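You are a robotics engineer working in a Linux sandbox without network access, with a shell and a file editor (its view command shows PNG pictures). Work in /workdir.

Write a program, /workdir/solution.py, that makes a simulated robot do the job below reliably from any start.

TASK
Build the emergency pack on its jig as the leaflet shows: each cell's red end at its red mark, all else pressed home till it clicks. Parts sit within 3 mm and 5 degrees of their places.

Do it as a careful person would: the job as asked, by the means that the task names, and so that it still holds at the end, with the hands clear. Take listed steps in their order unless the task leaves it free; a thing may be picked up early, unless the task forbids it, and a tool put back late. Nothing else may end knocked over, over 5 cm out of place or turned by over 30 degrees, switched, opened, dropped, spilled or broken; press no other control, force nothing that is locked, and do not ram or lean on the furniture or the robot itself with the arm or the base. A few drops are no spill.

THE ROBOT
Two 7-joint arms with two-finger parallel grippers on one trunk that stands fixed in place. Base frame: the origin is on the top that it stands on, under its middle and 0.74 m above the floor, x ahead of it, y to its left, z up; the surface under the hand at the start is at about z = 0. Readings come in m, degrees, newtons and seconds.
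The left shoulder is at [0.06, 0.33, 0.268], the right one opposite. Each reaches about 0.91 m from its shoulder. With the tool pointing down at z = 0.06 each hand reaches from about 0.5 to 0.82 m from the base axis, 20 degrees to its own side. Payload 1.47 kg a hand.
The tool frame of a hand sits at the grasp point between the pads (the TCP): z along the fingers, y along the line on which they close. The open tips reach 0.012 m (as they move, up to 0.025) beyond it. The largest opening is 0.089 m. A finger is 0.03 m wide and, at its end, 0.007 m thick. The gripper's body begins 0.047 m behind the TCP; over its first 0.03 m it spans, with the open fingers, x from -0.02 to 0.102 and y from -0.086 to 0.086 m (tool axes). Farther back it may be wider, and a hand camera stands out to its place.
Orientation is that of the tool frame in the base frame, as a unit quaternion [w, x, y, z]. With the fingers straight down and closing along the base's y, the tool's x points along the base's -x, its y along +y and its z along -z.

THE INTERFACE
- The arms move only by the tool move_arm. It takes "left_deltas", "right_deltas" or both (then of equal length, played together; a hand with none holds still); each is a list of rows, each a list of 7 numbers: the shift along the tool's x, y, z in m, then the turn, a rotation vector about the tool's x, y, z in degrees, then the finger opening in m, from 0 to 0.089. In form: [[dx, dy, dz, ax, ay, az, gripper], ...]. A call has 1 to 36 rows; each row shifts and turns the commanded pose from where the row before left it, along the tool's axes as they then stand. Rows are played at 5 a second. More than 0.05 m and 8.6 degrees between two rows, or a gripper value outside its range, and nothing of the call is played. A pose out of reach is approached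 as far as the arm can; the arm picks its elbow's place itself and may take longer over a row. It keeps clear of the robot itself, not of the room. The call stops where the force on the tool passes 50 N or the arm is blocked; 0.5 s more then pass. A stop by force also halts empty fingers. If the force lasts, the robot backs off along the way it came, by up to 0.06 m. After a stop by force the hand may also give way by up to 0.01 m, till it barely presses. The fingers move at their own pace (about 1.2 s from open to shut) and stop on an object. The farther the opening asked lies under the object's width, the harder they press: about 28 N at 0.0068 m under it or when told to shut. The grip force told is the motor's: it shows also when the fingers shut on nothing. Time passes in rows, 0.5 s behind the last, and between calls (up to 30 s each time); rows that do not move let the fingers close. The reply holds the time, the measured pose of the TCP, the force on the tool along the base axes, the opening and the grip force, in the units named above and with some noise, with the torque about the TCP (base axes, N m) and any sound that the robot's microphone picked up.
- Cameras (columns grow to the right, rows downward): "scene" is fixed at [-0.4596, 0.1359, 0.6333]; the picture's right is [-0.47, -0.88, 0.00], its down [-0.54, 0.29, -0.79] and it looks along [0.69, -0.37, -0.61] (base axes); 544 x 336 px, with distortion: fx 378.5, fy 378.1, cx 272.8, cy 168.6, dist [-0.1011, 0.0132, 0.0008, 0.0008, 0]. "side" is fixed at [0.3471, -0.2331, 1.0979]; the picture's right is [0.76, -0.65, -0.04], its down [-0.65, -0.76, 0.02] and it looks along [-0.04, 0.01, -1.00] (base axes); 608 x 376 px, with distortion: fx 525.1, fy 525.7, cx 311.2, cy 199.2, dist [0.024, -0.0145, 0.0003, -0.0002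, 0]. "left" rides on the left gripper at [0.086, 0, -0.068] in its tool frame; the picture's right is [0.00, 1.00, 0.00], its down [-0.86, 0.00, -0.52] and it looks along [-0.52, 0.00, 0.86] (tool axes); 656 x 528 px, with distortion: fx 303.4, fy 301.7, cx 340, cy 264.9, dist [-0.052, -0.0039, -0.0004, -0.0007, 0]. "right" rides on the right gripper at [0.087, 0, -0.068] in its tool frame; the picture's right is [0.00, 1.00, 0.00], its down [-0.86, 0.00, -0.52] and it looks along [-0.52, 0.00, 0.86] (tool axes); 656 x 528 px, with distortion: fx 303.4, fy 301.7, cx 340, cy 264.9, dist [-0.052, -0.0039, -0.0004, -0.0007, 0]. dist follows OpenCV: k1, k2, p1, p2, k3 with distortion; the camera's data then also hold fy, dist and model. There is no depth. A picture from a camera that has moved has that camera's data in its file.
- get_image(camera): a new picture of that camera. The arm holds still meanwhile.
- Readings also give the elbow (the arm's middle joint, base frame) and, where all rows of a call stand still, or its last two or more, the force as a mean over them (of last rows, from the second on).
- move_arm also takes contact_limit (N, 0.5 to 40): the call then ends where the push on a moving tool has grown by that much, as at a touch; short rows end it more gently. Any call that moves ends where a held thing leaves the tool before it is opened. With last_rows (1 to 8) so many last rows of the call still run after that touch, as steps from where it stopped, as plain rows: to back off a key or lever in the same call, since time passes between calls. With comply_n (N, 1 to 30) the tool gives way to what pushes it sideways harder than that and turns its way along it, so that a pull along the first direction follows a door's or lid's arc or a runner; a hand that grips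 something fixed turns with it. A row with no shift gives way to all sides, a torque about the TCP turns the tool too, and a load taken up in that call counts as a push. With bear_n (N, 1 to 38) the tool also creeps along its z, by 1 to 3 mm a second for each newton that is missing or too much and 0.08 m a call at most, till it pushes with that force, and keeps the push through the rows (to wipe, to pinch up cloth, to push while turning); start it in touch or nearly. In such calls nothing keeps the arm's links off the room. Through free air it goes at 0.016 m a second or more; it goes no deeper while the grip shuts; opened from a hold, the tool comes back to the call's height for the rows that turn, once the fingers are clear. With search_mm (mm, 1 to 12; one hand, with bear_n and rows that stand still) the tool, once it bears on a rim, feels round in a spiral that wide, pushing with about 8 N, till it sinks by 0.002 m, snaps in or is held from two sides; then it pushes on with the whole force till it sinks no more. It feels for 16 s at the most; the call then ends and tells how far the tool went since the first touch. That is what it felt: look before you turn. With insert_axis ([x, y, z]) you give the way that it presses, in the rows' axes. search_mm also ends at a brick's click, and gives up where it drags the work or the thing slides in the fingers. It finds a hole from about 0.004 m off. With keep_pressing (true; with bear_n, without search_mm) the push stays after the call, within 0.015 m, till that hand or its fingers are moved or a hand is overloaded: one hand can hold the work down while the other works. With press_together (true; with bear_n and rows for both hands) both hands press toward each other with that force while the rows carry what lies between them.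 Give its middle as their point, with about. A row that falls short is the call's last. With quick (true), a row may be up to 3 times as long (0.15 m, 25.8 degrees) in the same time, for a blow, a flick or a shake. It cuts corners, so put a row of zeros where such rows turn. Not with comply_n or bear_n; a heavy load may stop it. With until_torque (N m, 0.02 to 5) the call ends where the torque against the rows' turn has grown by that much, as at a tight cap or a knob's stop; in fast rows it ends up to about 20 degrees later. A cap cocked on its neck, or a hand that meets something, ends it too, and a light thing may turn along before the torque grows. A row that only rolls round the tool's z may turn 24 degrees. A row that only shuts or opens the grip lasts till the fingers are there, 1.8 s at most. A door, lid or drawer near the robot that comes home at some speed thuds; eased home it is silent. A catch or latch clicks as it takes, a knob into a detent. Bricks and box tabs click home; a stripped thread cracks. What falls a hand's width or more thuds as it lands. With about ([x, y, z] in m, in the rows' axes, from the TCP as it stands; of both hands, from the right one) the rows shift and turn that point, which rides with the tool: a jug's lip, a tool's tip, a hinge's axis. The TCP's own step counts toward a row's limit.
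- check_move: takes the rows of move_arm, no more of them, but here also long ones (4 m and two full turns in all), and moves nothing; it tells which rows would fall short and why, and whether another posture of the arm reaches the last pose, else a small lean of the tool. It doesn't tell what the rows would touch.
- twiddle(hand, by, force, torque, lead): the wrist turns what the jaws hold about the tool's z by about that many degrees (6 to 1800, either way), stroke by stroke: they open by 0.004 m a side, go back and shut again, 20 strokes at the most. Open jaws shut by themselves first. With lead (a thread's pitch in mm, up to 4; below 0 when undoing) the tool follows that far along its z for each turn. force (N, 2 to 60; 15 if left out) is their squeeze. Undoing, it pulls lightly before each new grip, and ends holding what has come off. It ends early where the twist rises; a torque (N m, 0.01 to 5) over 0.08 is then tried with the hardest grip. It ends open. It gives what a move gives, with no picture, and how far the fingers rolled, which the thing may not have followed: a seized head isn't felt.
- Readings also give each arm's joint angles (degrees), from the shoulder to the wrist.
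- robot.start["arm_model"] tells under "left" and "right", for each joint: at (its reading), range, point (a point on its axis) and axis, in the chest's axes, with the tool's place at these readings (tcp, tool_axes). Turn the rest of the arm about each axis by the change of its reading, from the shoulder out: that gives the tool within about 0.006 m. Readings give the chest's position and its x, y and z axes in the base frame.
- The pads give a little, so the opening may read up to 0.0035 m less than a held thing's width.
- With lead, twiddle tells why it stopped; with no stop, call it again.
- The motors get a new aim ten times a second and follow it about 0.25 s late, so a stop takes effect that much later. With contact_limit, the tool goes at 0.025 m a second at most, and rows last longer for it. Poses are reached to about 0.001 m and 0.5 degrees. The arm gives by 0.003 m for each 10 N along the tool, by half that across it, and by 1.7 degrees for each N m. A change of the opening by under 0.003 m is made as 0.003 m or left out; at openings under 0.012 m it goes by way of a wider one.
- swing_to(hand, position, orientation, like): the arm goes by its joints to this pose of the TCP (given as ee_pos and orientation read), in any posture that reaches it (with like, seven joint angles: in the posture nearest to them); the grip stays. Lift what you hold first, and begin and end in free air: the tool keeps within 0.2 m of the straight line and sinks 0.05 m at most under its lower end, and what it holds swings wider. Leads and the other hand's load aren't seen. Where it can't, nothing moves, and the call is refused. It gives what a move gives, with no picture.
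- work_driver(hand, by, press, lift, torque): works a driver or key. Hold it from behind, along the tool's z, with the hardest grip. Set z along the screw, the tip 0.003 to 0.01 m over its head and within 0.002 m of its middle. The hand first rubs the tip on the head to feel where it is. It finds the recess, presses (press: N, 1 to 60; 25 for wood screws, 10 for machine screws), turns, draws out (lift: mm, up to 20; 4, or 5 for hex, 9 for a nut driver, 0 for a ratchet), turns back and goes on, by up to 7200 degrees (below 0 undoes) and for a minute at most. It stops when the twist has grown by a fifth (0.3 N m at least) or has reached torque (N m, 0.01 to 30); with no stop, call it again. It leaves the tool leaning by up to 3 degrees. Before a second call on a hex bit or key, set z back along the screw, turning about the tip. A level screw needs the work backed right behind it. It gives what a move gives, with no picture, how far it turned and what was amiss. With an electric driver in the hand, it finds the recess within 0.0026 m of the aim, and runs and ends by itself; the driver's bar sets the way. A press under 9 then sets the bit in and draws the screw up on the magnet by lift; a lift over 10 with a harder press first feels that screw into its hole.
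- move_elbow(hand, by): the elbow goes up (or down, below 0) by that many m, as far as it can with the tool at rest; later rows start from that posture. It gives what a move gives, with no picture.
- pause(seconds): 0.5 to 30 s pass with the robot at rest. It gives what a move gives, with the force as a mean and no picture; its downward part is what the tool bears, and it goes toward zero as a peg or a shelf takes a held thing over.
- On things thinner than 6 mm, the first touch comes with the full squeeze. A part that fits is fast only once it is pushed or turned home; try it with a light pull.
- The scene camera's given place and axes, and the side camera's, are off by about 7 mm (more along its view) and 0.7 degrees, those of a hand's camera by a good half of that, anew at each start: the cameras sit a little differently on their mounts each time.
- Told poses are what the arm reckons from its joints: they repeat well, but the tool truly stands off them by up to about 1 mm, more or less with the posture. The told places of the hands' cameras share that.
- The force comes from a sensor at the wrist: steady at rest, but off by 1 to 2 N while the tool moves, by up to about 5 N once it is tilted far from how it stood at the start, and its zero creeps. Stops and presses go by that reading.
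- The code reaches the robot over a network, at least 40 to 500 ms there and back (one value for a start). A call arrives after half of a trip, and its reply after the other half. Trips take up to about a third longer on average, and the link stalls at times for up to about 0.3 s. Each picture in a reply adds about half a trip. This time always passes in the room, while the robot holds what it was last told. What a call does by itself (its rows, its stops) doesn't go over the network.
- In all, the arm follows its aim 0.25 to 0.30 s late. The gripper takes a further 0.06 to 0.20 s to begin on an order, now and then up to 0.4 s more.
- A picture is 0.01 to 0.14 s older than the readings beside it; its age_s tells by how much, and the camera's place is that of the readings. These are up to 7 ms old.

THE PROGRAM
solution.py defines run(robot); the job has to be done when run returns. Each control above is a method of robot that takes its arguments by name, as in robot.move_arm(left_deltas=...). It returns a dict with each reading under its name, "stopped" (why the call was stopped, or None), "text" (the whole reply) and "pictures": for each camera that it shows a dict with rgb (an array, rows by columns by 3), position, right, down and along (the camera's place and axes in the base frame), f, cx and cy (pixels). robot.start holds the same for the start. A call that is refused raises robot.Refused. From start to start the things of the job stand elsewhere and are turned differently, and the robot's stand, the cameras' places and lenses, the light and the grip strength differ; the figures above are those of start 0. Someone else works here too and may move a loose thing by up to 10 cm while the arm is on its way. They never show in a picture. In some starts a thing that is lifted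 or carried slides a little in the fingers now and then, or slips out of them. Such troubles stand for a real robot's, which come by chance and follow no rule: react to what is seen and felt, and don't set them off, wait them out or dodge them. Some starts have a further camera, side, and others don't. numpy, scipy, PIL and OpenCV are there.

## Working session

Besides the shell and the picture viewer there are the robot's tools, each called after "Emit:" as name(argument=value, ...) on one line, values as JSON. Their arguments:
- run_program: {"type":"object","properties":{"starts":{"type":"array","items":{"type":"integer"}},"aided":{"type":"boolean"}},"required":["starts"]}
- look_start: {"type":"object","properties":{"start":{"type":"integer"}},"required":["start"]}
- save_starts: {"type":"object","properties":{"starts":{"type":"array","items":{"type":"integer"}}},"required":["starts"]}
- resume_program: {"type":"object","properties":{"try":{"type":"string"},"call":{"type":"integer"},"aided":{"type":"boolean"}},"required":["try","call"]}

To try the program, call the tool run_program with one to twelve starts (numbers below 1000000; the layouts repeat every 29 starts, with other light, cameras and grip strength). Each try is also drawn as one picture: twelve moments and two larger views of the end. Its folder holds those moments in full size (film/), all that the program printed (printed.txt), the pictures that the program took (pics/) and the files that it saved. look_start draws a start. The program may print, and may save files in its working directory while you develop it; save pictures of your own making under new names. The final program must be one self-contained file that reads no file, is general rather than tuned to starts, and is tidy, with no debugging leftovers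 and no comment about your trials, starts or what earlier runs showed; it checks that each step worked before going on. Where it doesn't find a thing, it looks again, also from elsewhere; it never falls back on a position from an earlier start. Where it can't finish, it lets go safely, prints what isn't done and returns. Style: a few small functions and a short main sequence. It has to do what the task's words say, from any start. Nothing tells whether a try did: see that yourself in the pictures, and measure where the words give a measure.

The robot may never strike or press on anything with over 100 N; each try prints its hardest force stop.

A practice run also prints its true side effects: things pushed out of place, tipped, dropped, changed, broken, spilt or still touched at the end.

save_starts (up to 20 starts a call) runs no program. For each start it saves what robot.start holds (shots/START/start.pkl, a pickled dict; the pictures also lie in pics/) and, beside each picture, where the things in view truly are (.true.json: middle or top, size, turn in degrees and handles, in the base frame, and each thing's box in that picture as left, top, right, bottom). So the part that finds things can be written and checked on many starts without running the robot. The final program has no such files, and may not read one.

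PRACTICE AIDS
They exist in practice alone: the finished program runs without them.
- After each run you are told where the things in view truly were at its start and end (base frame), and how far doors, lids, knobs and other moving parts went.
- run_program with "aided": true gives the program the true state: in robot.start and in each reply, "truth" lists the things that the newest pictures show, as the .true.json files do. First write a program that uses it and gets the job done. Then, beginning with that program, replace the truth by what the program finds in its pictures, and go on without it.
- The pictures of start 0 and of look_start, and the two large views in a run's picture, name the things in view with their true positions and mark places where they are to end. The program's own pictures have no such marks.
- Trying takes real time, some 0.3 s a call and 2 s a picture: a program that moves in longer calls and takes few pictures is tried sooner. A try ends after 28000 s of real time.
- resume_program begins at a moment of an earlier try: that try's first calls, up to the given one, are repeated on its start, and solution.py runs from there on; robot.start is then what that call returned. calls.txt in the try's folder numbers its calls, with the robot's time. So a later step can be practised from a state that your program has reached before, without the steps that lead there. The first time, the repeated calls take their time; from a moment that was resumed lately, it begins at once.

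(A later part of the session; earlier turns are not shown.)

```bash
cd /workdir; cat src/b3_parts.py src/b4_find.py
```

```text
# ---------------------------------------------------------------- the parts and their places

def resting(shape, *turns):
    """The poses in which a shape lies on the bench after these turns, its middle over the origin."""
    poses = [shift(*-moved(T, shape.middle)) @ T for T in turns]
    return [raised(T, -moved(T, shape.corners)[:, 2].min()) for T in poses]


class Kind:
    """A kind of thing. It is recognised by its mark colour, and looks the same after its twin turns.

    It is held over the point hold (x, y, lowest fingertip height), across width, with the camera facing along
    facing. It first meets its seat entry millimetres above it, and is past all rims below the height inside.
    A push fit clicks, the others drop in. One that is let go above its seat is then pressed on its top.
    socket is the size of the hole in its bottom.
    """

    def __init__(self, name, mark, pieces, hold=(0, 0, 0), facing=0, width=0, entry=0, clicks=False, twins=(0,),
                 socket=None):
        self.name, self.mark, self.shape, self.socket = name, CODE[mark], Shape(*pieces), socket
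        self.hold, self.facing, self.width, self.entry = np.multiply(hold, MM), facing, width * MM, entry * MM
        self.clicks, self.twins = clicks, [turn(z=angle) for angle in twins]
        self.inside = max(2.2, entry - 1.5 if clicks else .45 * entry) * MM
        self.small, self.let_go = self.shape.size.max() < .025, 0.
        falls = [turn(x=90), turn(y=90), turn(x=180)] if self.small else []
        self.rests = resting(self.shape, turn(), *falls)


def brick(name, colour, size, socket, hold, facing, *marks):
    body = box(colour, about(0, size[0]), about(0, size[1]), (0, size[2]), .7)
    return Kind(name, colour, [body, *marks], hold, facing, size[0 if facing else 1], 6.4, True, (0, 180), socket)


def knob(name, colour, stem):
    pieces = [drum(colour, 0, 0, (7.3, 3), (7.9, 3.8), (7.9, 11.7), (5.8, 13.8)), drum(colour, 0, 0, (stem, 0), (stem, 3))]
    return Kind(name, colour, pieces, (0, 0, 4.5), 0, 16, 3.4, True, range(0, 360, 30))


def hood(colour, half, closed):
    """The walls of the lid and of the cover, closed at one end."""
    return [box(colour, (-half, half), (-28.9, 28.9), (27.5, 29.9)),
            box(colour, (closed * (half - 2.5), closed * half), (-28.9, 28.9), (0, 29.9)),
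            *[box(colour, (-half, half), (side * 26.5, side * 28.9), (0, 29.9)) for side in (-1, 1)]]


BAYS = ((34.25, 1), (68.5, -1), (102.75, 1))
JIG = Kind('jig', 'grey', [patch('grey', (-159.5, 159.5), (-49.5, 49.5), 8.7),
                           *[drum('yellow', x, 10, (3, 10), (3, 16.2), (1.2, 19.6)) for x in (-135, 135)]])
JIG.rests = [np.eye(4)]
LEAFLET = Kind('leaflet', 'grey', [patch('white', (-210, 210), (3, 305), 0)])
LEAN = turn(x=60)
CASE = Kind('case', 'red', [
    box('white', (-128, 128), (-29, 29), (0, 3.7)), box('white', (-142, 142), (1, 19), (0, 3.6)),
    *[box('white', (-125, 125), (23 * side, 26 * side), (1, 10.7)) for side in (-1, 1)],
    *[box('white', (122 * side, 125 * side), (-26, 26), (1, 10.7)) for side in (-1, 1)],
    *[box('white', about(x + side, 2.5), (-16, 16), (1, 16)) for x, _ in BAYS for side in (-13.25, 13.25)],
    *[box('white', about(-111, 5.6), about(y, 9.6), (1, 10.3)) for y in (-11.75, 11.75)],
    *[patch('red', about(x, 16), about(14.8 * side, 10.2), 3.7) for x, side in BAYS]], (10, 0, 5), 0, 52, 9.6)
BOARD = Kind('board', 'yellow', [
    box('olive', (-53, 53), (-22, 22), (0, 1.6)),
    patch('orange', about(-42, 15.3), about(11.2, 20.4), 1.6), box('black', about(-42, 5.6), about(11.2, 11), (1, 7.6)),
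    patch('lime', about(-42, 15.3), about(-11.2, 20.4), 1.6), box('black', about(-42, 5.6), about(-11.2, 8), (1, 7.6)),
    patch('blue', about(-5, 18.2), about(10.5, 18.4), 1.6), box('black', about(-5, 9.6), about(10.5, 8.3), (1, 7.6)),
    patch('red', about(-5, 20.2), about(-13, 13.1), 1.6), box('black', about(-5, 11), about(-13, 3.9), (1, 7.6)),
    *[box('yellow', (20, 38), (2.5 * side, 10 * side), (1.6, 18.5), .8) for side in (-1, 1)],
    box('black', (19.8, 38.2), (-3.45, 3.45), (1.6, 18.8)),
    *[drum('black', 46, y, (3.7, 1.6), (3.7, 10.4)) for y in (-4, -14)]], (25, 0, 8), 0, 20, 6.5)
FUSE = brick('fuse', 'red', (19, 11, 16), (11.5, 4.5), (0, 0, 6), 0, patch('white', (-4.5, 4.5), (-1.6, 1.6), 16))
RELAY = brick('relay', 'blue', (17, 16, 16.7), (10, 9), (0, 9.5, 6), 90, patch('white', (-5.5, 5.5), (-4, 4), 16.7))
GREEN = brick('green terminal', 'lime', (13, 16, 16), (6, 8.5), (0, 2, 6), 90,
              *[spot('metal', 0, y, 2, 16) for y in (-4, 4)])
ORANGE = brick('orange terminal', 'orange', (13, 19, 16), (6, 11.5), (0, 4, 6), 90,
               *[spot('metal', 0, y, 2, 16) for y in (-6, 0, 6)])
CORD = brick('cord grip', 'black', (12, 18, 17), (6, 10), (0, 4, 10.5), 90)
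CORD.let_go = 3.2 * MM  # any lower, the terminals leave the fingers no room to open
CELL = Kind('cell', 'yellow', [(colour, points[:, [1, 2, 0]] + (0, 0, 11.5)) for colour, points in (
    drum('yellow', 0, 0, (10.2, -21.2), (11.45, -20), (11.45, 11)), spot('metal', 0, 0, 5, 21.2),
    drum('red', 0, 0, (11.45, 11), (11.45, 20), (10.2, 21.2)))], (0, 0, 9), 0, 43, 13)
CELL.twins = [shift(z=.0115) @ turn(y=angle) @ shift(z=-.0115) for angle in (0, -15, 15, -30, 30)]
CELL.rests = [raised(CELL.rests[0], 3.5 * MM), CELL.rests[0]]
LID = Kind('lid', 'green', [*hood('white', 96, 1), patch('green', (-10, 90), (-23, 23), 29.9),
                            *[spot(colour, x, 0, 10.5, 29.9) for colour, x in (('red', -70), ('green', -35))],
                            *[spot('white', x, 0, 8.3, 29.95) for x in (-70, -35)]], (5, 0, 10), 0, 58, 7, True)
COVER = Kind('cover', 'yellow', [*hood('grey', 30, -1), ('yellow', np.array([
    (x, y, z) for x, y in ((-14.1, -11.9), (14.1, -11.9), (0, 13.8)) for z in (29.9, 29.95)]))], (0, 0, 10), 0, 58, 7, True)
LENS, BUTTON = knob('lens', 'green', 3.5), knob('button', 'red', 4.5)


Step = collections.namedtuple('Step', 'kind parent seat')


def step(kind, parent, x, y, z, yaw=0):
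    return Step(kind, parent, shift(x * MM, y * MM, z * MM) @ turn(z=yaw))


# The leaflet's steps: each part, what it goes on, and where. On the jig, x runs from the terminals to the cells.
STEPS = [step(CASE, JIG, 0, 0, 10), step(BOARD, CASE, -42, 0, 6),
         step(FUSE, BOARD, -5, -13, 1.6), step(RELAY, BOARD, -5, 10.5, 1.6),
         step(GREEN, BOARD, -42, -11.2, 1.6, 180), step(ORANGE, BOARD, -42, 11.2, 1.6),
         step(CORD, CASE, -111, -11.75, 4, 180), step(CORD, CASE, -111, 11.75, 4),
         *[step(CELL, CASE, x, 0, 3.7, 90 - 90 * side) for x, side in BAYS],
         step(LID, CASE, 32, 0, 3.7), step(COVER, CASE, -98, 0, 3.7),
         step(LENS, LID, -35, 0, 26.5), step(BUTTON, LID, -70, 0, 26.5)]
KINDS = sorted({step.kind.name: step.kind for step in STEPS}.values(), key=lambda kind: -kind.shape.size.max())


class Thing:
    """A thing where it was last seen, from how far, and how well it matched.

    A sure one has been examined, and this way of lying matched best by lead. A stray one may lie on other things.
    """

    def __init__(self, kind, pose, distance=0., score=1.):
        self.kind, self.pose, self.distance, self.score = kind, pose, distance, score
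        self.sure, self.lead, self.stray = False, 0., False

    @property
    def middle(self):
        return moved(self.pose, self.kind.shape.middle)

    @property
    def corners(self):
        return moved(self.pose, self.kind.shape.corners)

    @property
    def upright(self):
        return self.pose[2, 2] > .8

    @property
    def merit(self):
        return self.score - self.distance + .3 * self.sure + .3 * (not self.kind.small)

    def block(self):
        return block(self.pose @ shift(*self.kind.shape.middle), self.kind.shape.size / 2)

    def pieces(self):
        """The thing as obstacles, piece by piece."""
        bounds = [(hull.min_bound, hull.max_bound) for hull in self.kind.shape.hulls]
        return [block(self.pose @ shift(*(low + high) / 2), (high - low) / 2) for low, high in bounds]


# ---------------------------------------------------------------- finding things in a picture

LIKENESS = .75 * (FAMILY[:, None] == FAMILY) + .25 * np.eye(len(COLOURS))
LIKENESS[CODE['white'], CODE['grey']] = 1
LIKENESS[[CODE['grey'], CODE['white'], CODE['black']], [CODE['black'], CODE['black'], CODE['grey']]] = .5
LIKENESS[CODE['metal'], [CODE[name] for name in ('grey', 'bench', 'wall', 'black')]] = 1
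LIKENESS[:, CODE['hidden']] = .45


def agreement(picture, kind, poses):
    """How well the colours on and around a thing at each of the poses agree with the picture, from 0 to 1."""
    shape, local = kind.shape, inverse(picture.camera) @ np.reshape(poses, (-1, 4, 4))
    points, areas, colours = shape.skin
    ring = shape.frame(2.5 * MM + .015 * shape.size.max())
    R, t = local[:, :3, :3], local[:, None, :3, 3]
    seen = picture.colour_at(picture.pixels(np.r_[points, ring] @ R.transpose(0, 2, 1) + t))
    eye = -t @ R
    weight = np.maximum(((eye - points) * areas).sum(2), 0)
    groups = colours[:, None] == np.unique(colours)
    shares = weight @ groups + 1e-9
    matches = (weight * LIKENESS[colours, seen[:, :len(points)]]) @ groups / shares
    shares = np.sqrt(shares / shares.sum(1, keepdims=True))
    around = np.full(len(COLOURS), .1)
    around[[CODE[name] for name in ('bench', 'wall', 'hidden', 'black')]] = 1, .7, .6, .5 + .5 * (kind is CELL)
    around[FAMILY == FAMILY[kind.mark]] = 0
    free = ~crosses(eye, ring - eye, shape.low - MM, shape.high + MM)
    clear = (free * around[seen[:, len(points):]]).sum(1) / (free.sum(1) + 1e-9)
    return np.exp((shares * np.log(matches + .03)).sum(1) / shares.sum(1)) * clear


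def planar(x, y, yaw):
    """Poses along the bench, for many places at once."""
    x, y, yaw = np.broadcast_arrays(x, y, np.radians(yaw))
    T = np.tile(np.eye(4), (yaw.size, 1, 1))
    T[:, 0, 3], T[:, 1, 3], T[:, 1, 0], T[:, 0, 0] = x.ravel(), y.ravel(), np.sin(yaw).ravel(), np.cos(yaw).ravel()
    T[:, 0, 1], T[:, 1, 1] = -T[:, 1, 0], T[:, 0, 0]
    return T


def climb(rate, poses, spread, rounds=4):
    """The best pose near the given ones, by scattering ever closer around those that rate highest."""
    random = np.random.default_rng(0)
    for narrowing in .6 ** np.arange(rounds):
        best = np.repeat(poses[np.argsort(-rate(poses))[:4]], 12, 0)
        steps = random.normal(0, narrowing, (3, len(best))) * (np.arange(len(best)) % 12 > 0)
        poses = best @ planar(steps[0] * spread, steps[1] * spread / 2, steps[2] * 6)
    rates = rate(poses)
    return poses[rates.argmax()], rates.max()


def match(picture, kind, rest, pixel):
    """The thing of this kind that agrees best with the picture, given that a mark of it shows at the pixel."""
    shape, poses = kind.shape, []
    yaws = np.arange(0, 360, 15 if kind.small else 6)
    for hull in itertools.compress(shape.hulls[:1] if kind.small else shape.hulls, shape.colours == kind.mark):
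        mark = moved(rest, hull.points.mean(0))
        poses.append(planar(*picture.ground(pixel, mark[2])[0, :2], yaws) @ shift(-mark[0], -mark[1]))
    pose, score = climb(lambda poses: agreement(picture, kind, poses @ rest), np.concatenate(poses),
                        .08 * shape.size.max(), 2 if kind.small else 5)
    return Thing(kind, pose @ rest, np.linalg.norm(pose[:3, 3] - picture.eye), score)


def shows(picture, thing, pixel, margin=3 * MM):
    """Whether the pixel lies on a thing."""
    local, shape = inverse(thing.pose) @ picture.camera, thing.kind.shape
    return crosses(local[:3, 3], picture.rays(pixel)[0] @ local[:3, :3].T, shape.low - margin, shape.high + margin)


def candidates(picture, kind, taken):
    """The things of one kind that the patches of its mark colour may belong to, outside the things taken."""
    marked = max(hull.area for hull in itertools.compress(kind.shape.hulls, kind.shape.colours == kind.mark))
    for pixel, area in picture.blobs(FAMILY[kind.mark]):
        if .04 * marked < area < marked and not any(shows(picture, thing, pixel) for thing in taken):
            things = [match(picture, kind, rest, pixel) for rest in kind.rests[:3]]
            for thing in things:
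                if thing.score > .3 and not kind.small:
                    thing.pose, support = settle(thing, [picture], (16, 8, 4, 2), (8, 8, 0, 0, 0, 8))
                    thing.score = (agreement(picture, kind, thing.pose)[0] + support) / 2
            thing = max(things, key=lambda thing: thing.score + .04 * (thing is things[0]))
            if thing.score > .5:
                yield thing


def detect(picture, kinds, known):
    """The things of these kinds that a picture shows beside the known ones; the large ones are found first."""
    found = list(known)
    for small in (False, True):
        things = [thing for kind in kinds if kind.small == small for thing in candidates(picture, kind, found)]
        for thing in sorted(things, key=lambda thing: -thing.score):
            if not any(overlap(thing, other) for other in found):
                found.append(thing)
    return found[len(known):]


def overlap(a, b):
    """Whether two things would take up the same room."""
    return any((abs(moved(inverse(p.pose), q.middle) - p.kind.shape.middle) < p.kind.shape.size / 2 + 5 * MM).all()
               for p, q in ((a, b), (b, a)))


def socket_evidence(thing, picture):
    """Up to 2 where a picture shows the socket of a brick as expected, down to -1 where it should and does not."""
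    if thing.kind.socket is None:
        return 0.
    sight = moved(inverse(thing.pose), picture.eye)
    facing = np.clip((-sight[2] / np.linalg.norm(sight) - .15) / .2, 0, 1)
    sides = np.array([moved(turn(z=yaw), np.linspace((1, -.7, 0), (1, .7, 0), 7)) for yaw in (0, 90, 180, 270)])
    hole, face = np.multiply((*thing.kind.socket, 0), MM / 2), thing.kind.shape.size / 2
    pixels = picture.project(moved(thing.pose, np.r_[sides * hole * .55, sides * (hole + face) / 2]))
    if (picture.colour_at(pixels) == CODE['hidden']).any():
        return 0.
    inner, rim = sample(picture.rgb, pixels).max(2).mean(1).reshape(2, 4)
    dimming = .68 if thing.kind is CORD else .87
    return facing * np.clip((dimming - inner.mean() / (np.sort(rim)[1] + .1)) / .1, -1, 2)


def identify(kinds, pictures, middle, expected):
    """The ways in which a small thing near a point may lie, the likeliest first, without repeats."""
    first, guesses = pictures[0], []
    for kind in kinds:
        for rest in kind.rests:
            start = match(first, kind, rest, first.project(middle))
            for yaw in (0, 90, 180, 270):
                thing = Thing(kind, spun(start.pose, start.middle, yaw=yaw))
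                if not any(alike(thing, other) for other in guesses):
                    thing.pose, support = settle(thing, pictures, (10, 5, 3, 2))
                    thing.score = support + np.mean([agreement(picture, kind, thing.pose) for picture in pictures])
                    evidence = [socket_evidence(thing, picture) for picture in pictures]
                    thing.score += .3 * max(evidence, key=abs) + .25 * min(0, thing.pose[2, 2])
                    thing.score += expected.lead * (expected.sure and alike(thing, expected))
                    guesses.append(thing)
    guesses.sort(key=lambda thing: -thing.score)
    return [thing for i, thing in enumerate(guesses) if not any(alike(thing, other) for other in guesses[:i])]


def novelty(picture, kind, poses):
    """How much better a thing at each of the poses explains a picture than the known things do without it."""
    points, areas, colours = kind.shape.skin
    sizes = np.linalg.norm(areas, axis=1)
    stress = 1 / np.sqrt((colours[:, None] == colours) @ sizes)  # small marks count for more than their area
    local = inverse(picture.camera) @ np.reshape(poses, (-1, 4, 4))
    R, t = local[:, :3, :3], local[:, None, :3, 3]
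    placed = points @ R.transpose(0, 2, 1) + t
    pixels = picture.pixels(placed)
    depth, explained = np.moveaxis(sample(picture.backdrop, pixels), -1, 0)
    gain = np.where(placed[..., 2] < depth + MM, LIKENESS[colours, picture.colour_at(pixels)] - .8 * explained - .1, 0)
    weight = np.maximum((-t @ R)[:, 0] @ areas.T, 0) / np.linalg.norm(t, axis=2)
    return 4 * (weight * gain) @ stress / (sizes @ stress)


def proposals(picture, kind, random, count=1200):
    """Random poses that have a mark of the thing where the picture shows that colour unexpectedly."""
    depth, explained = np.moveaxis(picture.backdrop, -1, 0)
    mask = (FAMILY[picture.classes] == FAMILY[kind.mark]) & (LIKENESS[kind.mark, picture.classes] > explained)
    rows, columns = np.nonzero(cv2.erode(mask.astype(np.uint8), np.ones((3, 3))))
    if not len(rows):
        return np.zeros((0, 4, 4))
    chosen, (points, _, colours) = random.integers(len(rows), size=count), kind.shape.skin
    nearer = depth[rows[chosen], columns[chosen]] - random.uniform(0, .012 + 1.4 * kind.shape.size[2], count)
    marks = moved(picture.camera, picture.rays(np.c_[columns, rows][chosen]) * nearer[:, None])
    poses = planar(0, 0, random.uniform(0, 360, count))
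    tilts = random.normal(0, 120 if kind.shape.size.max() < .05 else 1 / kind.shape.size[[1, 0, 2]] ** .8, (count, 3))
    poses[:, :3, :3] = poses[:, :3, :3] @ Rotation.from_rotvec(tilts, degrees=True).as_matrix()
    poses[:, :3, 3] = marks - (poses[:, :3, :3] @ random.choice(points[colours == kind.mark], count)[..., None])[..., 0]
    return poses


def tumble(rate, poses, shape, random):
    """The poses that rate highest, each improved by ever smaller random shifts and turns."""
    poses = poses[np.argsort(-rate(poses))[:40]]
    for narrowing in .8 ** np.arange(14):
        steps = np.tile(np.eye(4), (20, 1, 1))
        levers = np.linalg.norm(shape.size * (1 - np.eye(3)), axis=1) / 2
        stride = narrowing * (2 * MM + .03 * shape.size.max())
        steps[1:, :3, :3] = Rotation.from_rotvec(random.normal(0, 1.5 * stride / levers, (19, 3))).as_matrix()
        steps[1:, :3, 3] = random.normal(0, stride, (19, 3))
        tried = poses[:, None] @ shift(*shape.middle) @ steps @ shift(*-shape.middle)
        rates = rate(tried).reshape(-1, 20)
        poses = tried[np.arange(len(tried)), rates.argmax(1)][np.argsort(-rates.max(1))[:max(6, int(.85 * len(tried)))]]
    return poses


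def locate(kind, pictures, seat):
    """A thing that may lie anyhow on the known ones, perhaps on its seat; None if the pictures do not show it."""
    random, guesses = np.random.default_rng(0), []

    def rate(poses):
        return np.mean([novelty(picture, kind, poses) for picture in pictures], 0)

    straight = [raised(seat, height) for height in np.linspace(0, kind.entry, 3)]
    anyhow = np.concatenate([straight, *[proposals(picture, kind, random) for picture in pictures]])
    for index, pose in enumerate([*straight, *tumble(rate, anyhow, kind.shape, random)]):
        thing = Thing(kind, pose)
        thing.sure, tilt = index < len(straight), 2 if index < len(straight) else 8
        thing.pose, support = settle(thing, pictures, (8, 5, 3, 2), (2, 2, 2, tilt, tilt, tilt))
        thing.sure &= gap(thing.pose, seat)[1] < 20
        gain = rate(thing.pose)[0]
        thing.score = gain + support / 2 + .12 * thing.sure + .03 * thing.pose[2, 2]
        log('  stray', index, thing.middle * 1e3, rotation_vector(inverse(seat) @ thing.pose), gain, support)  #dev
        if gain > (.3 if kind.small else .07) and support > .3 and gain + support > .6 and thing.middle[2] > 2 * MM:
            guesses.append(thing)
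    thing = max(guesses, key=lambda thing: thing.score, default=None)
    if thing and kind is CELL:
        roll = np.degrees(np.arctan2(thing.pose[2, 0], thing.pose[2, 2]))
        thing.pose = thing.pose @ shift(*kind.shape.middle) @ turn(y=roll) @ shift(*-kind.shape.middle)
    log_located(thing, seat)  #dev
    return thing


def alike(a, b):
    return a.kind is b.kind and any(gap(a.pose @ twin, b.pose)[1] < 20 for twin in a.kind.twins)
```

```bash
cd /workdir; cat src/c_kin.py src/d_arm.py
```

```text
# ---------------------------------------------------------------- kinematics and clearance

class Chain:
    """The kinematics of one arm, for many postures at once."""

    def __init__(self, model, chest):
        self.at, self.limits = np.radians(model['at']), np.radians(model['range'])
        self.points = np.array(model['point']) + chest
        self.axes = np.array(model['axis']) / np.linalg.norm(model['axis'], axis=1)[:, None]
        self.skews = np.array([np.cross(np.eye(3), a) for a in self.axes])
        self.tcp = np.array(model['tcp']) + chest
        self.tool = Rotation.from_matrix(np.transpose(model['tool_axes'])).as_matrix()
        self.foot, self.sense = self.points[0, :2], np.sign(self.axes[0, 2])

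    def forward(self, q):
        """Tool poses, joint places and joint axes."""
        angles = np.atleast_2d(q) - self.at
        R, t, places, axes = np.eye(3), np.zeros((len(angles), 3)), [], []
        for a, point, axis, K in zip(angles.T[..., None, None], self.points, self.axes, self.skews):
            places.append(R @ point + t)
            R = R @ (np.eye(3) + np.sin(a) * K + (1 - np.cos(a)) * (K @ K))
            axes.append(R @ axis)
            t = places[-1] - R @ point
        T = np.tile(np.eye(4), (len(angles), 1, 1))
        T[:, :3, :3], T[:, :3, 3] = R @ self.tool, R @ self.tcp + t
        return T, np.stack(places, 1), np.stack(axes, 1)

    def plain_posture(self, T):
        """A first guess for each pose, with the elbow up."""
        azimuth = np.arctan2(*(T[:, :2, 3] - .25 * T[:, :2, 2] - self.foot).T[::-1])
        roll = (np.arctan2(-T[:, 0, 1], T[:, 1, 1]) - azimuth) % (2 * np.pi) - np.pi
        q = np.tile(np.radians([0, 10, 0, 120, 0, 50, 0]), (len(T), 1))
        q[:, 0], q[:, 6] = self.sense * azimuth, -self.sense * roll
        return q

    def solve(self, T, near=None):
        """Joint angles for the poses T, and which of them are reached."""
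        T = np.reshape(T, (-1, 4, 4))
        q = self.plain_posture(T) if near is None else np.zeros((len(T), 7)) + near
        for step in range(40 if near is None else 14):
            now, places, axes = self.forward(q)
            twist = Rotation.from_matrix(T[:, :3, :3] @ now[:, :3, :3].transpose(0, 2, 1)).as_rotvec()
            error = np.c_[T[:, :3, 3] - now[:, :3, 3], .2 * twist]
            J = np.concatenate([np.cross(axes, now[:, None, :3, 3] - places), .2 * axes], 2)
            weight, aim = np.zeros_like(q), np.clip(q, -2.5, 2.5)
            if near is None and step < 32:
                weight[:, 2], aim[:, 2], weight[:, 6] = 1e-5, 0, 1e-4 * (abs(q[:, 6]) > 2.5)
            H = J @ J.transpose(0, 2, 1) + np.eye(7) * (weight[:, None] + (1e-3 if step < 6 else 3e-5))
            dq = np.linalg.solve(H, J @ error[..., None] + (weight * (aim - q))[..., None])[..., 0]
            dq /= np.maximum(1, abs(dq).max(1) / .3)[:, None]
            q = np.clip(q + dq, self.limits[:, 0] + .05, self.limits[:, 1] - .05)
        return q, np.linalg.norm(error, axis=1) < 3e-4

    def strain(self, q):
        """How awkward postures are: joints near their ends, a twisted or straight elbow, a reach behind the pole."""
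        room = np.minimum(q - self.limits[:, 0], self.limits[:, 1] - q)
        wanted = np.radians([20, 20, 20, 12, 20, 20, 40])
        return (3 * (np.maximum(0, 1 - room / wanted) ** 2).sum(1) + q[:, 2] ** 2 + 2 * np.maximum(0, .8 - q[:, 3])
                + 4 * np.maximum(0, q[:, 0] - 1.7))


def tip_reach(opening):
    """How far the fingertips stand beyond the TCP at an opening."""
    return np.sqrt(.05 ** 2 - (opening / 2 - .011) ** 2) - .0253


def hand_balls(opening):
    """The hand as balls (x, y, z, radius) in the tool frame."""
    half, tip = opening / 2 / MM, tip_reach(opening) / MM
    side = [(x, half + y, tip - z, 0) for x in (-15, 15) for y in (0, 6.5) for z in (0, 28)]
    side += [(x, half + 3.25, tip - 3.25, 3.25) for x in np.linspace(-11.75, 11.75, 6)]
    side += [(x, half + 3.25, tip - z, 3.25) for x in (-11.75, 11.75) for z in (8, 13, 18, 23)]
    side += [(x, half + 8, tip - z, 4) for x in (-5, 5) for z in (10, 17, 24)]
    side += [(0, half + 9, tip - 46, 15), (0, half + 24, tip - 60, 14), (0, 41 + .72 * half, -42 - .55 * half, 15),
             (0, 30, -66, 28), (0, 22, -100, 34), (-44, 7, -90, 17), (-44, 7, -107, 17)]
    middle = [(0, 0, -66, 27), (0, 0, -135, 44), (0, 10, -170, 47), (0, 0, -215, 44), (0, 0, -255, 44),
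              (95, 0, -81, 20), (72, 0, -99, 10), (52, 0, -112, 10)]
    return np.array(side + [(x, -y, z, r) for x, y, z, r in side] + middle) * MM


@functools.cache
def hand_kind(millimetres):
    """The hand as its camera sees it: the pads exactly, the rest generously."""
    half, tip = millimetres / 2, tip_reach(millimetres * MM) / MM
    pad = [(x * side, half + y, tip - z) for side in (-1, 1) for y in (0, 6.5) for x, z in ((13, 0), (15, 2), (15, 39))]
    links = [(x * side, y, z) for side in (-1, 1) for x, y, z in (
        (9, half + 5, tip - 6), (9, half + 13, tip - 6), (17, half + 1, tip - 36), (17, half + 24, tip - 36),
        (17, half - 8, tip - 55), (22, 0, -50), (22, 62 + .72 * half, -45))]
    pieces = [(colour, np.multiply(points, (1, side, 1))) for colour, points in (('black', pad), ('hidden', links))
              for side in (-1, 1)]
    return Kind('hand', 'black', [box('hidden', (-30, 34), (-70, 70), (-130, -44)), *pieces])


# The ends of the open fingers before a light ground, in the tool frame.
FINGERS = Thing(Kind('fingers', 'black', [
    patch('white', (-900, 900), (-900, 900), 100), box('hidden', (-30, 34), (-90, 90), (-60, -32)),
    *[box('black', x, np.multiply(side, y), (-40, z)) for side in (-1, 1) for x, y, z in (
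        ((-13, 15), (46.4, 52.05), 11.35), ((-14.25, 12), (44.35, 47), 11.3), ((-9, 9), (47, 57.5), 0))]]), np.eye(4))


def arm_balls(places, axes):
    """The arm as balls, from its joint places and axes: (postures, balls, 4). The first five are its upper part."""
    shoulder, elbow, wrist = places[:, 1], places[:, 3], places[:, 5]
    upper, fore = places[:, 2] - shoulder, axes[:, 4] * ((elbow - wrist) * axes[:, 4]).sum(1, keepdims=True)
    aside = axes * np.sign(axes[0, 0, 2])  # the arms are mirror images of each other
    centres = [shoulder + s * upper + out * aside[:, 1] for s, out in ((0, .065), (.3, .06), (.3, 0), (.55, 0), (.8, 0))]
    centres += [elbow - out * aside[:, 3] for out in (0, .065)]
    centres += [wrist + s * fore - out * aside[:, 3] for s, out in ((.9, .065), (.85, 0), (.68, 0), (.51, 0))]
    centres += [wrist + s * fore - out * aside[:, 5] for s, out in ((.34, .015), (.17, .045), (0, .045), (0, 0))]
    return np.pad(np.stack(centres, 1), ((0, 0), (0, 0), (0, 1)), constant_values=.056)


Block = collections.namedtuple('Block', 'into half rounding middle extent')


def block(T, half, rounding=0.):
    """An obstacle: a box of these half sizes at T, grown by a radius."""
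    return Block(inverse(T), np.array(half, float), rounding, T[:3, 3], abs(T[:3, :3]) @ half + rounding)


TOP = block(shift(z=-1), (5, 5, 1))
CLUTTER = block(shift(z=-.975), (5, 5, 1))  # the layer in which a part may lie unseen


def balls_at(points):
    """Points as single balls without a radius."""
    return np.pad(np.reshape(points, (-1, 1, 3)), ((0, 0), (0, 0), (0, 1)))


def clearance(balls, blocks, ample=.04):
    """The least distance between the balls of each posture and the obstacles, as far as it is under ample."""
    least = np.full(len(balls), ample)
    low, high = (balls[..., :3] - balls[..., 3:]).min(1) - ample, (balls[..., :3] + balls[..., 3:]).max(1) + ample
    for into, half, rounding, middle, extent in blocks:
        near = ((low < middle + extent) & (high > middle - extent)).all(1)
        if near.any():
            d = abs(moved(into, balls[near, :, :3])) - half
            distance = np.linalg.norm(np.maximum(d, 0), axis=2) + np.minimum(d.max(2), 0)
            least[near] = np.minimum(least[near], (distance - balls[near, :, 3]).min(1) - rounding)
    return least


def blocked(eye, rays, blocks):
    """Which unit rays from a point meet an obstacle before they meet the bench."""
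    met, lengths = np.zeros(len(rays), bool), -eye[2] / np.minimum(rays[:, 2:], -.01)
    for into, half, rounding, *_ in blocks:
        start, ways = moved(into, eye), rays @ into[:3, :3].T
        if half[:2].any():
            met |= crosses(start, ways, -half - .006, half + .006)
        else:
            passing = start[2] - ways[:, 2] * (ways[:, :2] @ start[:2]) / (1.000001 - ways[:, 2] ** 2)
            toward = np.clip(passing, -half[2], half[2])[:, None] * (0, 0, 1) - start
            nearest = start + ways * np.clip((ways * toward).sum(1, keepdims=True), 0, lengths)
            met |= np.linalg.norm(nearest - np.clip(nearest, -half, half), axis=1) < .85 * rounding
    return met


def stand_blocks(feet):
    """The robot's fixed pieces: the camera pole and the feet of the arms."""
    blocks = [block(shift(z=.02), (0, 0, .02), .057), block(shift(-.02, 0, .1), (.085, .018, .005), .009),
              block(shift(-.077, 0, .1), (0, 0, 0), .043), block(shift(-.08, 0, .41) @ turn(y=-14), (0, 0, .32), .022)]
    for x, y in feet:
        blocks += [block(shift(x, y, .14), (0, 0, .14), .063), block(shift(x - .07, y, .04), (.02, .015, .01), .015)]
    return blocks


# ---------------------------------------------------------------- the arms

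OPEN = .089
SLACK = .012  # how much wider than a part the fingers are opened


class Arm:
    """One arm with its gripper and camera. While it holds a thing, held is that thing's pose in the tool frame.

    The camera sits off its mount by correction, and the joints stand off their readings by errors.
    """

    def __init__(self, robot, name, bench):
        self.robot, self.name, self.bench = robot, name, bench
        self.chain = Chain(robot.start['arm_model'][name], np.array(robot.start['chest position']))
        self.opening, self.rest, self.correction, self.errors = OPEN, None, np.eye(4), np.zeros(7)
        self.load = self.held = self.holding = None
        self.trail, self.refused, self.stops = [], [], 0
        self.read(robot.start)
        self.aim = self.pose
        self.mount = inverse(self.pose) @ Picture(robot.start['pictures'][name]).camera

    def true(self, pose, q):
        """Where the tool truly is when it is told to be at a pose, in a posture."""
        true, told = self.chain.forward([q + self.errors, q])[0]
        return true @ inverse(told) @ pose

    def read(self, reply):
        w, x, y, z = reply[self.name + '_orientation']
        told, self.q = shift(*reply[self.name + '_ee_pos']), np.radians(reply[self.name + '_joint angles'])
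        told[:3, :3] = Rotation.from_quat([x, y, z, w]).as_matrix()
        self.pose = self.true(told, self.q)
        self.width, self.squeeze = reply[self.name + '_opening'], reply[self.name + '_grasp_force']
        self.force = np.array(reply[self.name + '_ft_force'])  #dev
        self.bench.clicked |= any(sound in str(reply.get('heard')) for sound in ('snap', 'click'))
        return reply

    def check_load(self):
        if self.load and (self.width < self.holding[0] - 4 * MM or self.squeeze < .2 * self.holding[1]):
            thing, self.load = self.load, None
            thing.pose, thing.stray = self.pose @ self.held, True
            thing.pose[2, 3] = .01
            self.bench.loose.append(thing)
            raise Trouble(f'the {thing.kind.name} slipped out of the fingers')

    def above(self, tool):
        return self.pose[2, 3] - tool[2, 3]

    @property
    def other(self):
        return next(arm for arm in self.bench.arms if arm is not self)

    @property
    def parked(self):
        return abs(self.q - self.rest).max() < .3

    def picture(self):
        picture = Picture(self.robot.get_image(camera=self.name)['pictures'][self.name])
        self.pose = self.true(picture.camera @ inverse(self.mount), self.q)
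        picture.camera = self.pose @ self.mount @ self.correction
        self.bench.dress(picture, self)
        log_picture(self, picture)  #dev
        return picture

    def balls(self, q, opening, points=np.zeros((0, 3))):
        """The hand, with further points in its frame, and the links as balls in the base frame, for each posture."""
        T, places, axes = self.chain.forward(q)
        hand = np.r_[hand_balls(opening), np.c_[points, np.zeros(len(points))]]
        centres = hand[:, :3] @ T[:, :3, :3].transpose(0, 2, 1) + T[:, None, :3, 3]
        hand = np.concatenate([centres, np.broadcast_to(hand[:, 3:], centres.shape[:2] + (1,))], 2)
        return hand, arm_balls(places, axes)

    def blocks(self, q):
        """The arm in a posture as obstacles."""
        balls = np.concatenate(self.balls(q, self.opening), 1)[0]
        return [block(shift(*ball[:3]), (0, 0, 0), ball[3] + .022) for ball in balls if ball[3] > .014]

    def obstacles(self):
        return [CLUTTER, *self.bench.fixed, *self.other.blocks(self.other.q), *[t.block() for t in self.bench.things]]

    def room(self, q, blocks, opening, points=np.zeros((0, 3))):
        """The clearance of postures from obstacles and from the arm's own upper part; links need less than the hand."""
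        hand, links = self.balls(q, opening, points)
        own = np.linalg.norm(hand[:, :, None, :3] - links[:, None, :5, :3], axis=3) - hand[:, :, 3:] - .05
        return np.min([own.min((1, 2)), clearance(hand, blocks), 2.5 * clearance(links[:, 4:], blocks, .016)], 0)

    def costs(self, poses, opening, things, lift=0., margin=0.):
        """Postures this high over tool poses, and how awkward each pose is: infinitely, if it cannot be taken.

        After failures the costs are shuffled a little, so that the next attempt goes another way.
        """
        low, ok = self.chain.solve(poses)
        q, cost = low.copy(), np.full(len(low), np.inf)
        if lift and ok.any():
            q[ok], ok[ok.copy()] = self.chain.solve(raised(np.asarray(poses)[ok], lift), low[ok])
        if ok.any():
            blocks = self.bench.fixed + self.other.blocks(self.other.rest)
            fixed = np.min([self.room(each[ok], blocks, opening) for each in ([low, q] if lift else [q])], 0)
            pieces = [piece for thing in things for piece in thing.pieces()]
            near = np.min([self.room(low[ok], pieces, width) for width in (opening, max(0, opening - SLACK))], 0)
            tight = 1.5 * np.maximum(0, 1 - fixed / .04) ** 2 + 2.5 * np.maximum(0, 1 - near / .005) ** 2
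            free = (fixed > .006) & (np.minimum(near, self.room(low[ok], [TOP], opening)) > margin)
            cost[ok] = np.where(free, self.chain.strain(low[ok]) + tight, np.inf)
        for posture in self.refused:
            cost += 5 * (abs(q - posture)[:, :6].max(1) < .2)
        luck = np.random.default_rng(self.bench.failures).random(len(q)) * min(self.bench.failures, 3) / 2
        return q, cost + luck + .3 * self.parked

    def waypoints(self, ends):
        """Postures for a swing to go by: with the hand drawn back from either end, then folded ones at random."""
        for q, T in zip(ends, self.chain.forward(ends)[0]):
            outward = np.r_[T[:2, 3] - self.chain.foot, .1]
            ways = np.array([(0, 0, 1), -T[:3, 2], outward / np.linalg.norm(outward)])
            postures, ok = self.chain.solve([shift(*way * far) @ T for far in (.05, .12) for way in ways], q)
            yield from postures[ok]
        random = np.random.default_rng(self.bench.failures)
        for spread in np.linspace(0, 1, 100):
            q = ends[0] + (ends[1] - ends[0]) * random.choice([0, 1, random.random()], 7)
            shoulder, elbow = np.radians([-15, 125]) + spread * random.uniform(-.6, .6, 2)
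            yield np.array([np.clip(q[0] + q[2] + spread * random.uniform(-.9, .9), -3, 3), shoulder, 0, elbow, 0,
                            np.pi - elbow - shoulder, q[6]])

    def route(self, goal):
        """Postures that lead to the goal posture through free air, if need be back the way the arm came; or None."""
        return self.search(goal, []) or self.trail and self.search(goal, self.trail[:-13:-1]) or None

    def search(self, goal, back):
        """Grows paths from the goal and from here, given the postures of a way back, until two of them meet."""
        blocks = self.obstacles()
        points = moved(self.held, self.load.kind.shape.frame(count=7)) if self.load else np.zeros((0, 3))
        ends = np.array([self.q, goal])
        least = self.room(ends, blocks, self.opening, points) - .003

        def advance(a, b):
            q = np.linspace(a, b, int(abs(b - a).max() / .06) + 2)
            wanted = np.minimum(.025, (least + .015 * abs(q[:, None] - ends).max(2)).min(1))
            free = self.room(q, blocks, self.opening, points) > wanted
            return b if free.all() else q[max(0, free.argmin() - 3)]

        def grow(tree, q):
            path = min(tree, key=lambda path: np.linalg.norm((path[-1] - q)[:6]) + .05 * len(path))
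            path = [*path, advance(path[-1], q)]
            if abs(path[-1] - path[-2]).max() > .05:
                tree.append(path)
            return path

        def shortened(path):
            skip = next((i for i in range(len(path) - 1, 1, -1) if advance(path[0], path[i]) is path[i]), 1)
            return [path[skip], *shortened(path[skip:])] if len(path) > 1 else []

        trees = [[ends[0], *back[:count]] for count in range(len(back) + 1)], [[ends[1]]]
        for q in itertools.chain([goal], self.waypoints(ends)):
            for side in (1, -1):
                path = grow(trees[::side][0], q)
                rest = grow(trees[::side][1], path[-1])
                if rest[-1] is path[-1]:
                    return shortened((path + rest[-2::-1])[::side])
        return None

    def swing(self, goal):
        """Goes by the joints to a posture, once the other arm is out of the way."""
        if goal is not self.rest:
            self.other.park()
        path = self.route(goal)
        if path is None:
            raise Trouble(f'the {self.name} arm has no free way')
        for station in path:
            self.trail.append(self.q)
            for q in np.linspace(self.q, station, int(abs(station - self.q)[0] / 1.1) + 2)[1:]:
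                if abs(q - self.q).max() > .002:
                    self.swing_once(q)

    def swing_once(self, q):
        T = self.chain.forward(q)[0][0]
        x, y, z, w = Rotation.from_matrix(T[:3, :3]).as_quat().tolist()
        try:
            reply = self.read(self.robot.swing_to(hand=self.name, position=T[:3, 3].tolist(), orientation=[w, x, y, z],
                                                  like=np.degrees(q).tolist()))
        except self.robot.Refused as refusal:
            log('REFUSED', refusal, np.degrees(self.q), np.degrees(q))  #dev
            if abs(q - self.q).max() < .25:
                self.refused.append(q)
                raise Trouble(f'the {self.name} arm was refused: {refusal}')
            self.swing_once((self.q + q) / 2)
            return self.swing_once(q)
        self.aim = self.pose if reply['stopped'] else self.true(T, self.q)
        log_swing(self, q, reply)  #dev
        self.check_load()
        if reply['stopped']:
            self.refused.append(q)
            self.stops += 1
            raise (Trouble if self.stops < 3 else Failure)(f'the {self.name} arm was stopped: {reply["stopped"]}')

    def park(self):
        if not self.parked:
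            self.swing(self.rest)

    def play(self, rows, **options):
        reply = self.read(self.robot.move_arm(**{self.name + '_deltas': rows}, **options))
        for row in rows:
            self.aim = self.aim @ shift(*row[:3]) @ turn(*row[3:6])
        log_move(self, rows, options, reply)  #dev
        if reply['stopped'] or 'bear_n' in options:
            self.aim = self.pose
        self.check_load()
        return reply

    def line(self, goal, step=.015, **options):
        """Goes straight to a pose, in rows of about this length."""
        far, angle = gap(self.aim, goal)
        count = min(36, int(max(far / step, angle / 4)) + 1)
        twist = rotation_vector(inverse(self.aim) @ goal) / count
        way = (goal[:3, 3] - self.aim[:3, 3]) / count
        return self.play([[*((self.aim @ turn(*twist * i))[:3, :3].T @ way).tolist(), *twist.tolist(), self.opening]
                          for i in range(count)], **options)

    def rise(self, height, **options):
        return self.line(raised(self.aim, height), **options)

    def stay(self, rows=1, **options):
        return self.play([[0, 0, 0, 0, 0, 0, self.opening]] * rows, **options)

    def bear(self, force, rows=8, **options):
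        """Presses straight down with a force, giving way sideways."""
        axis = -self.pose[2, :3]
        return self.play([[*(axis * .05 * MM).tolist(), 0, 0, 0, self.opening]] * rows, bear_n=force, comply_n=2,
                         insert_axis=axis.tolist(), **options)

    def grip(self, opening):
        if opening != self.opening:
            self.opening = float(opening)
            self.stay()

    def prepare_grip(self, opening):
        """Sets the opening of the empty hand, after drawing it back if the fingers have no room for that."""
        if opening != self.opening:
            blocks, widths = self.obstacles(), np.linspace(self.opening, opening, 4)
            for q in itertools.chain([self.q], self.waypoints([self.q, self.q])):
                if min(self.room(q, blocks, width)[0] for width in widths) > .005:
                    self.swing(q)
                    break
            self.grip(opening)
```

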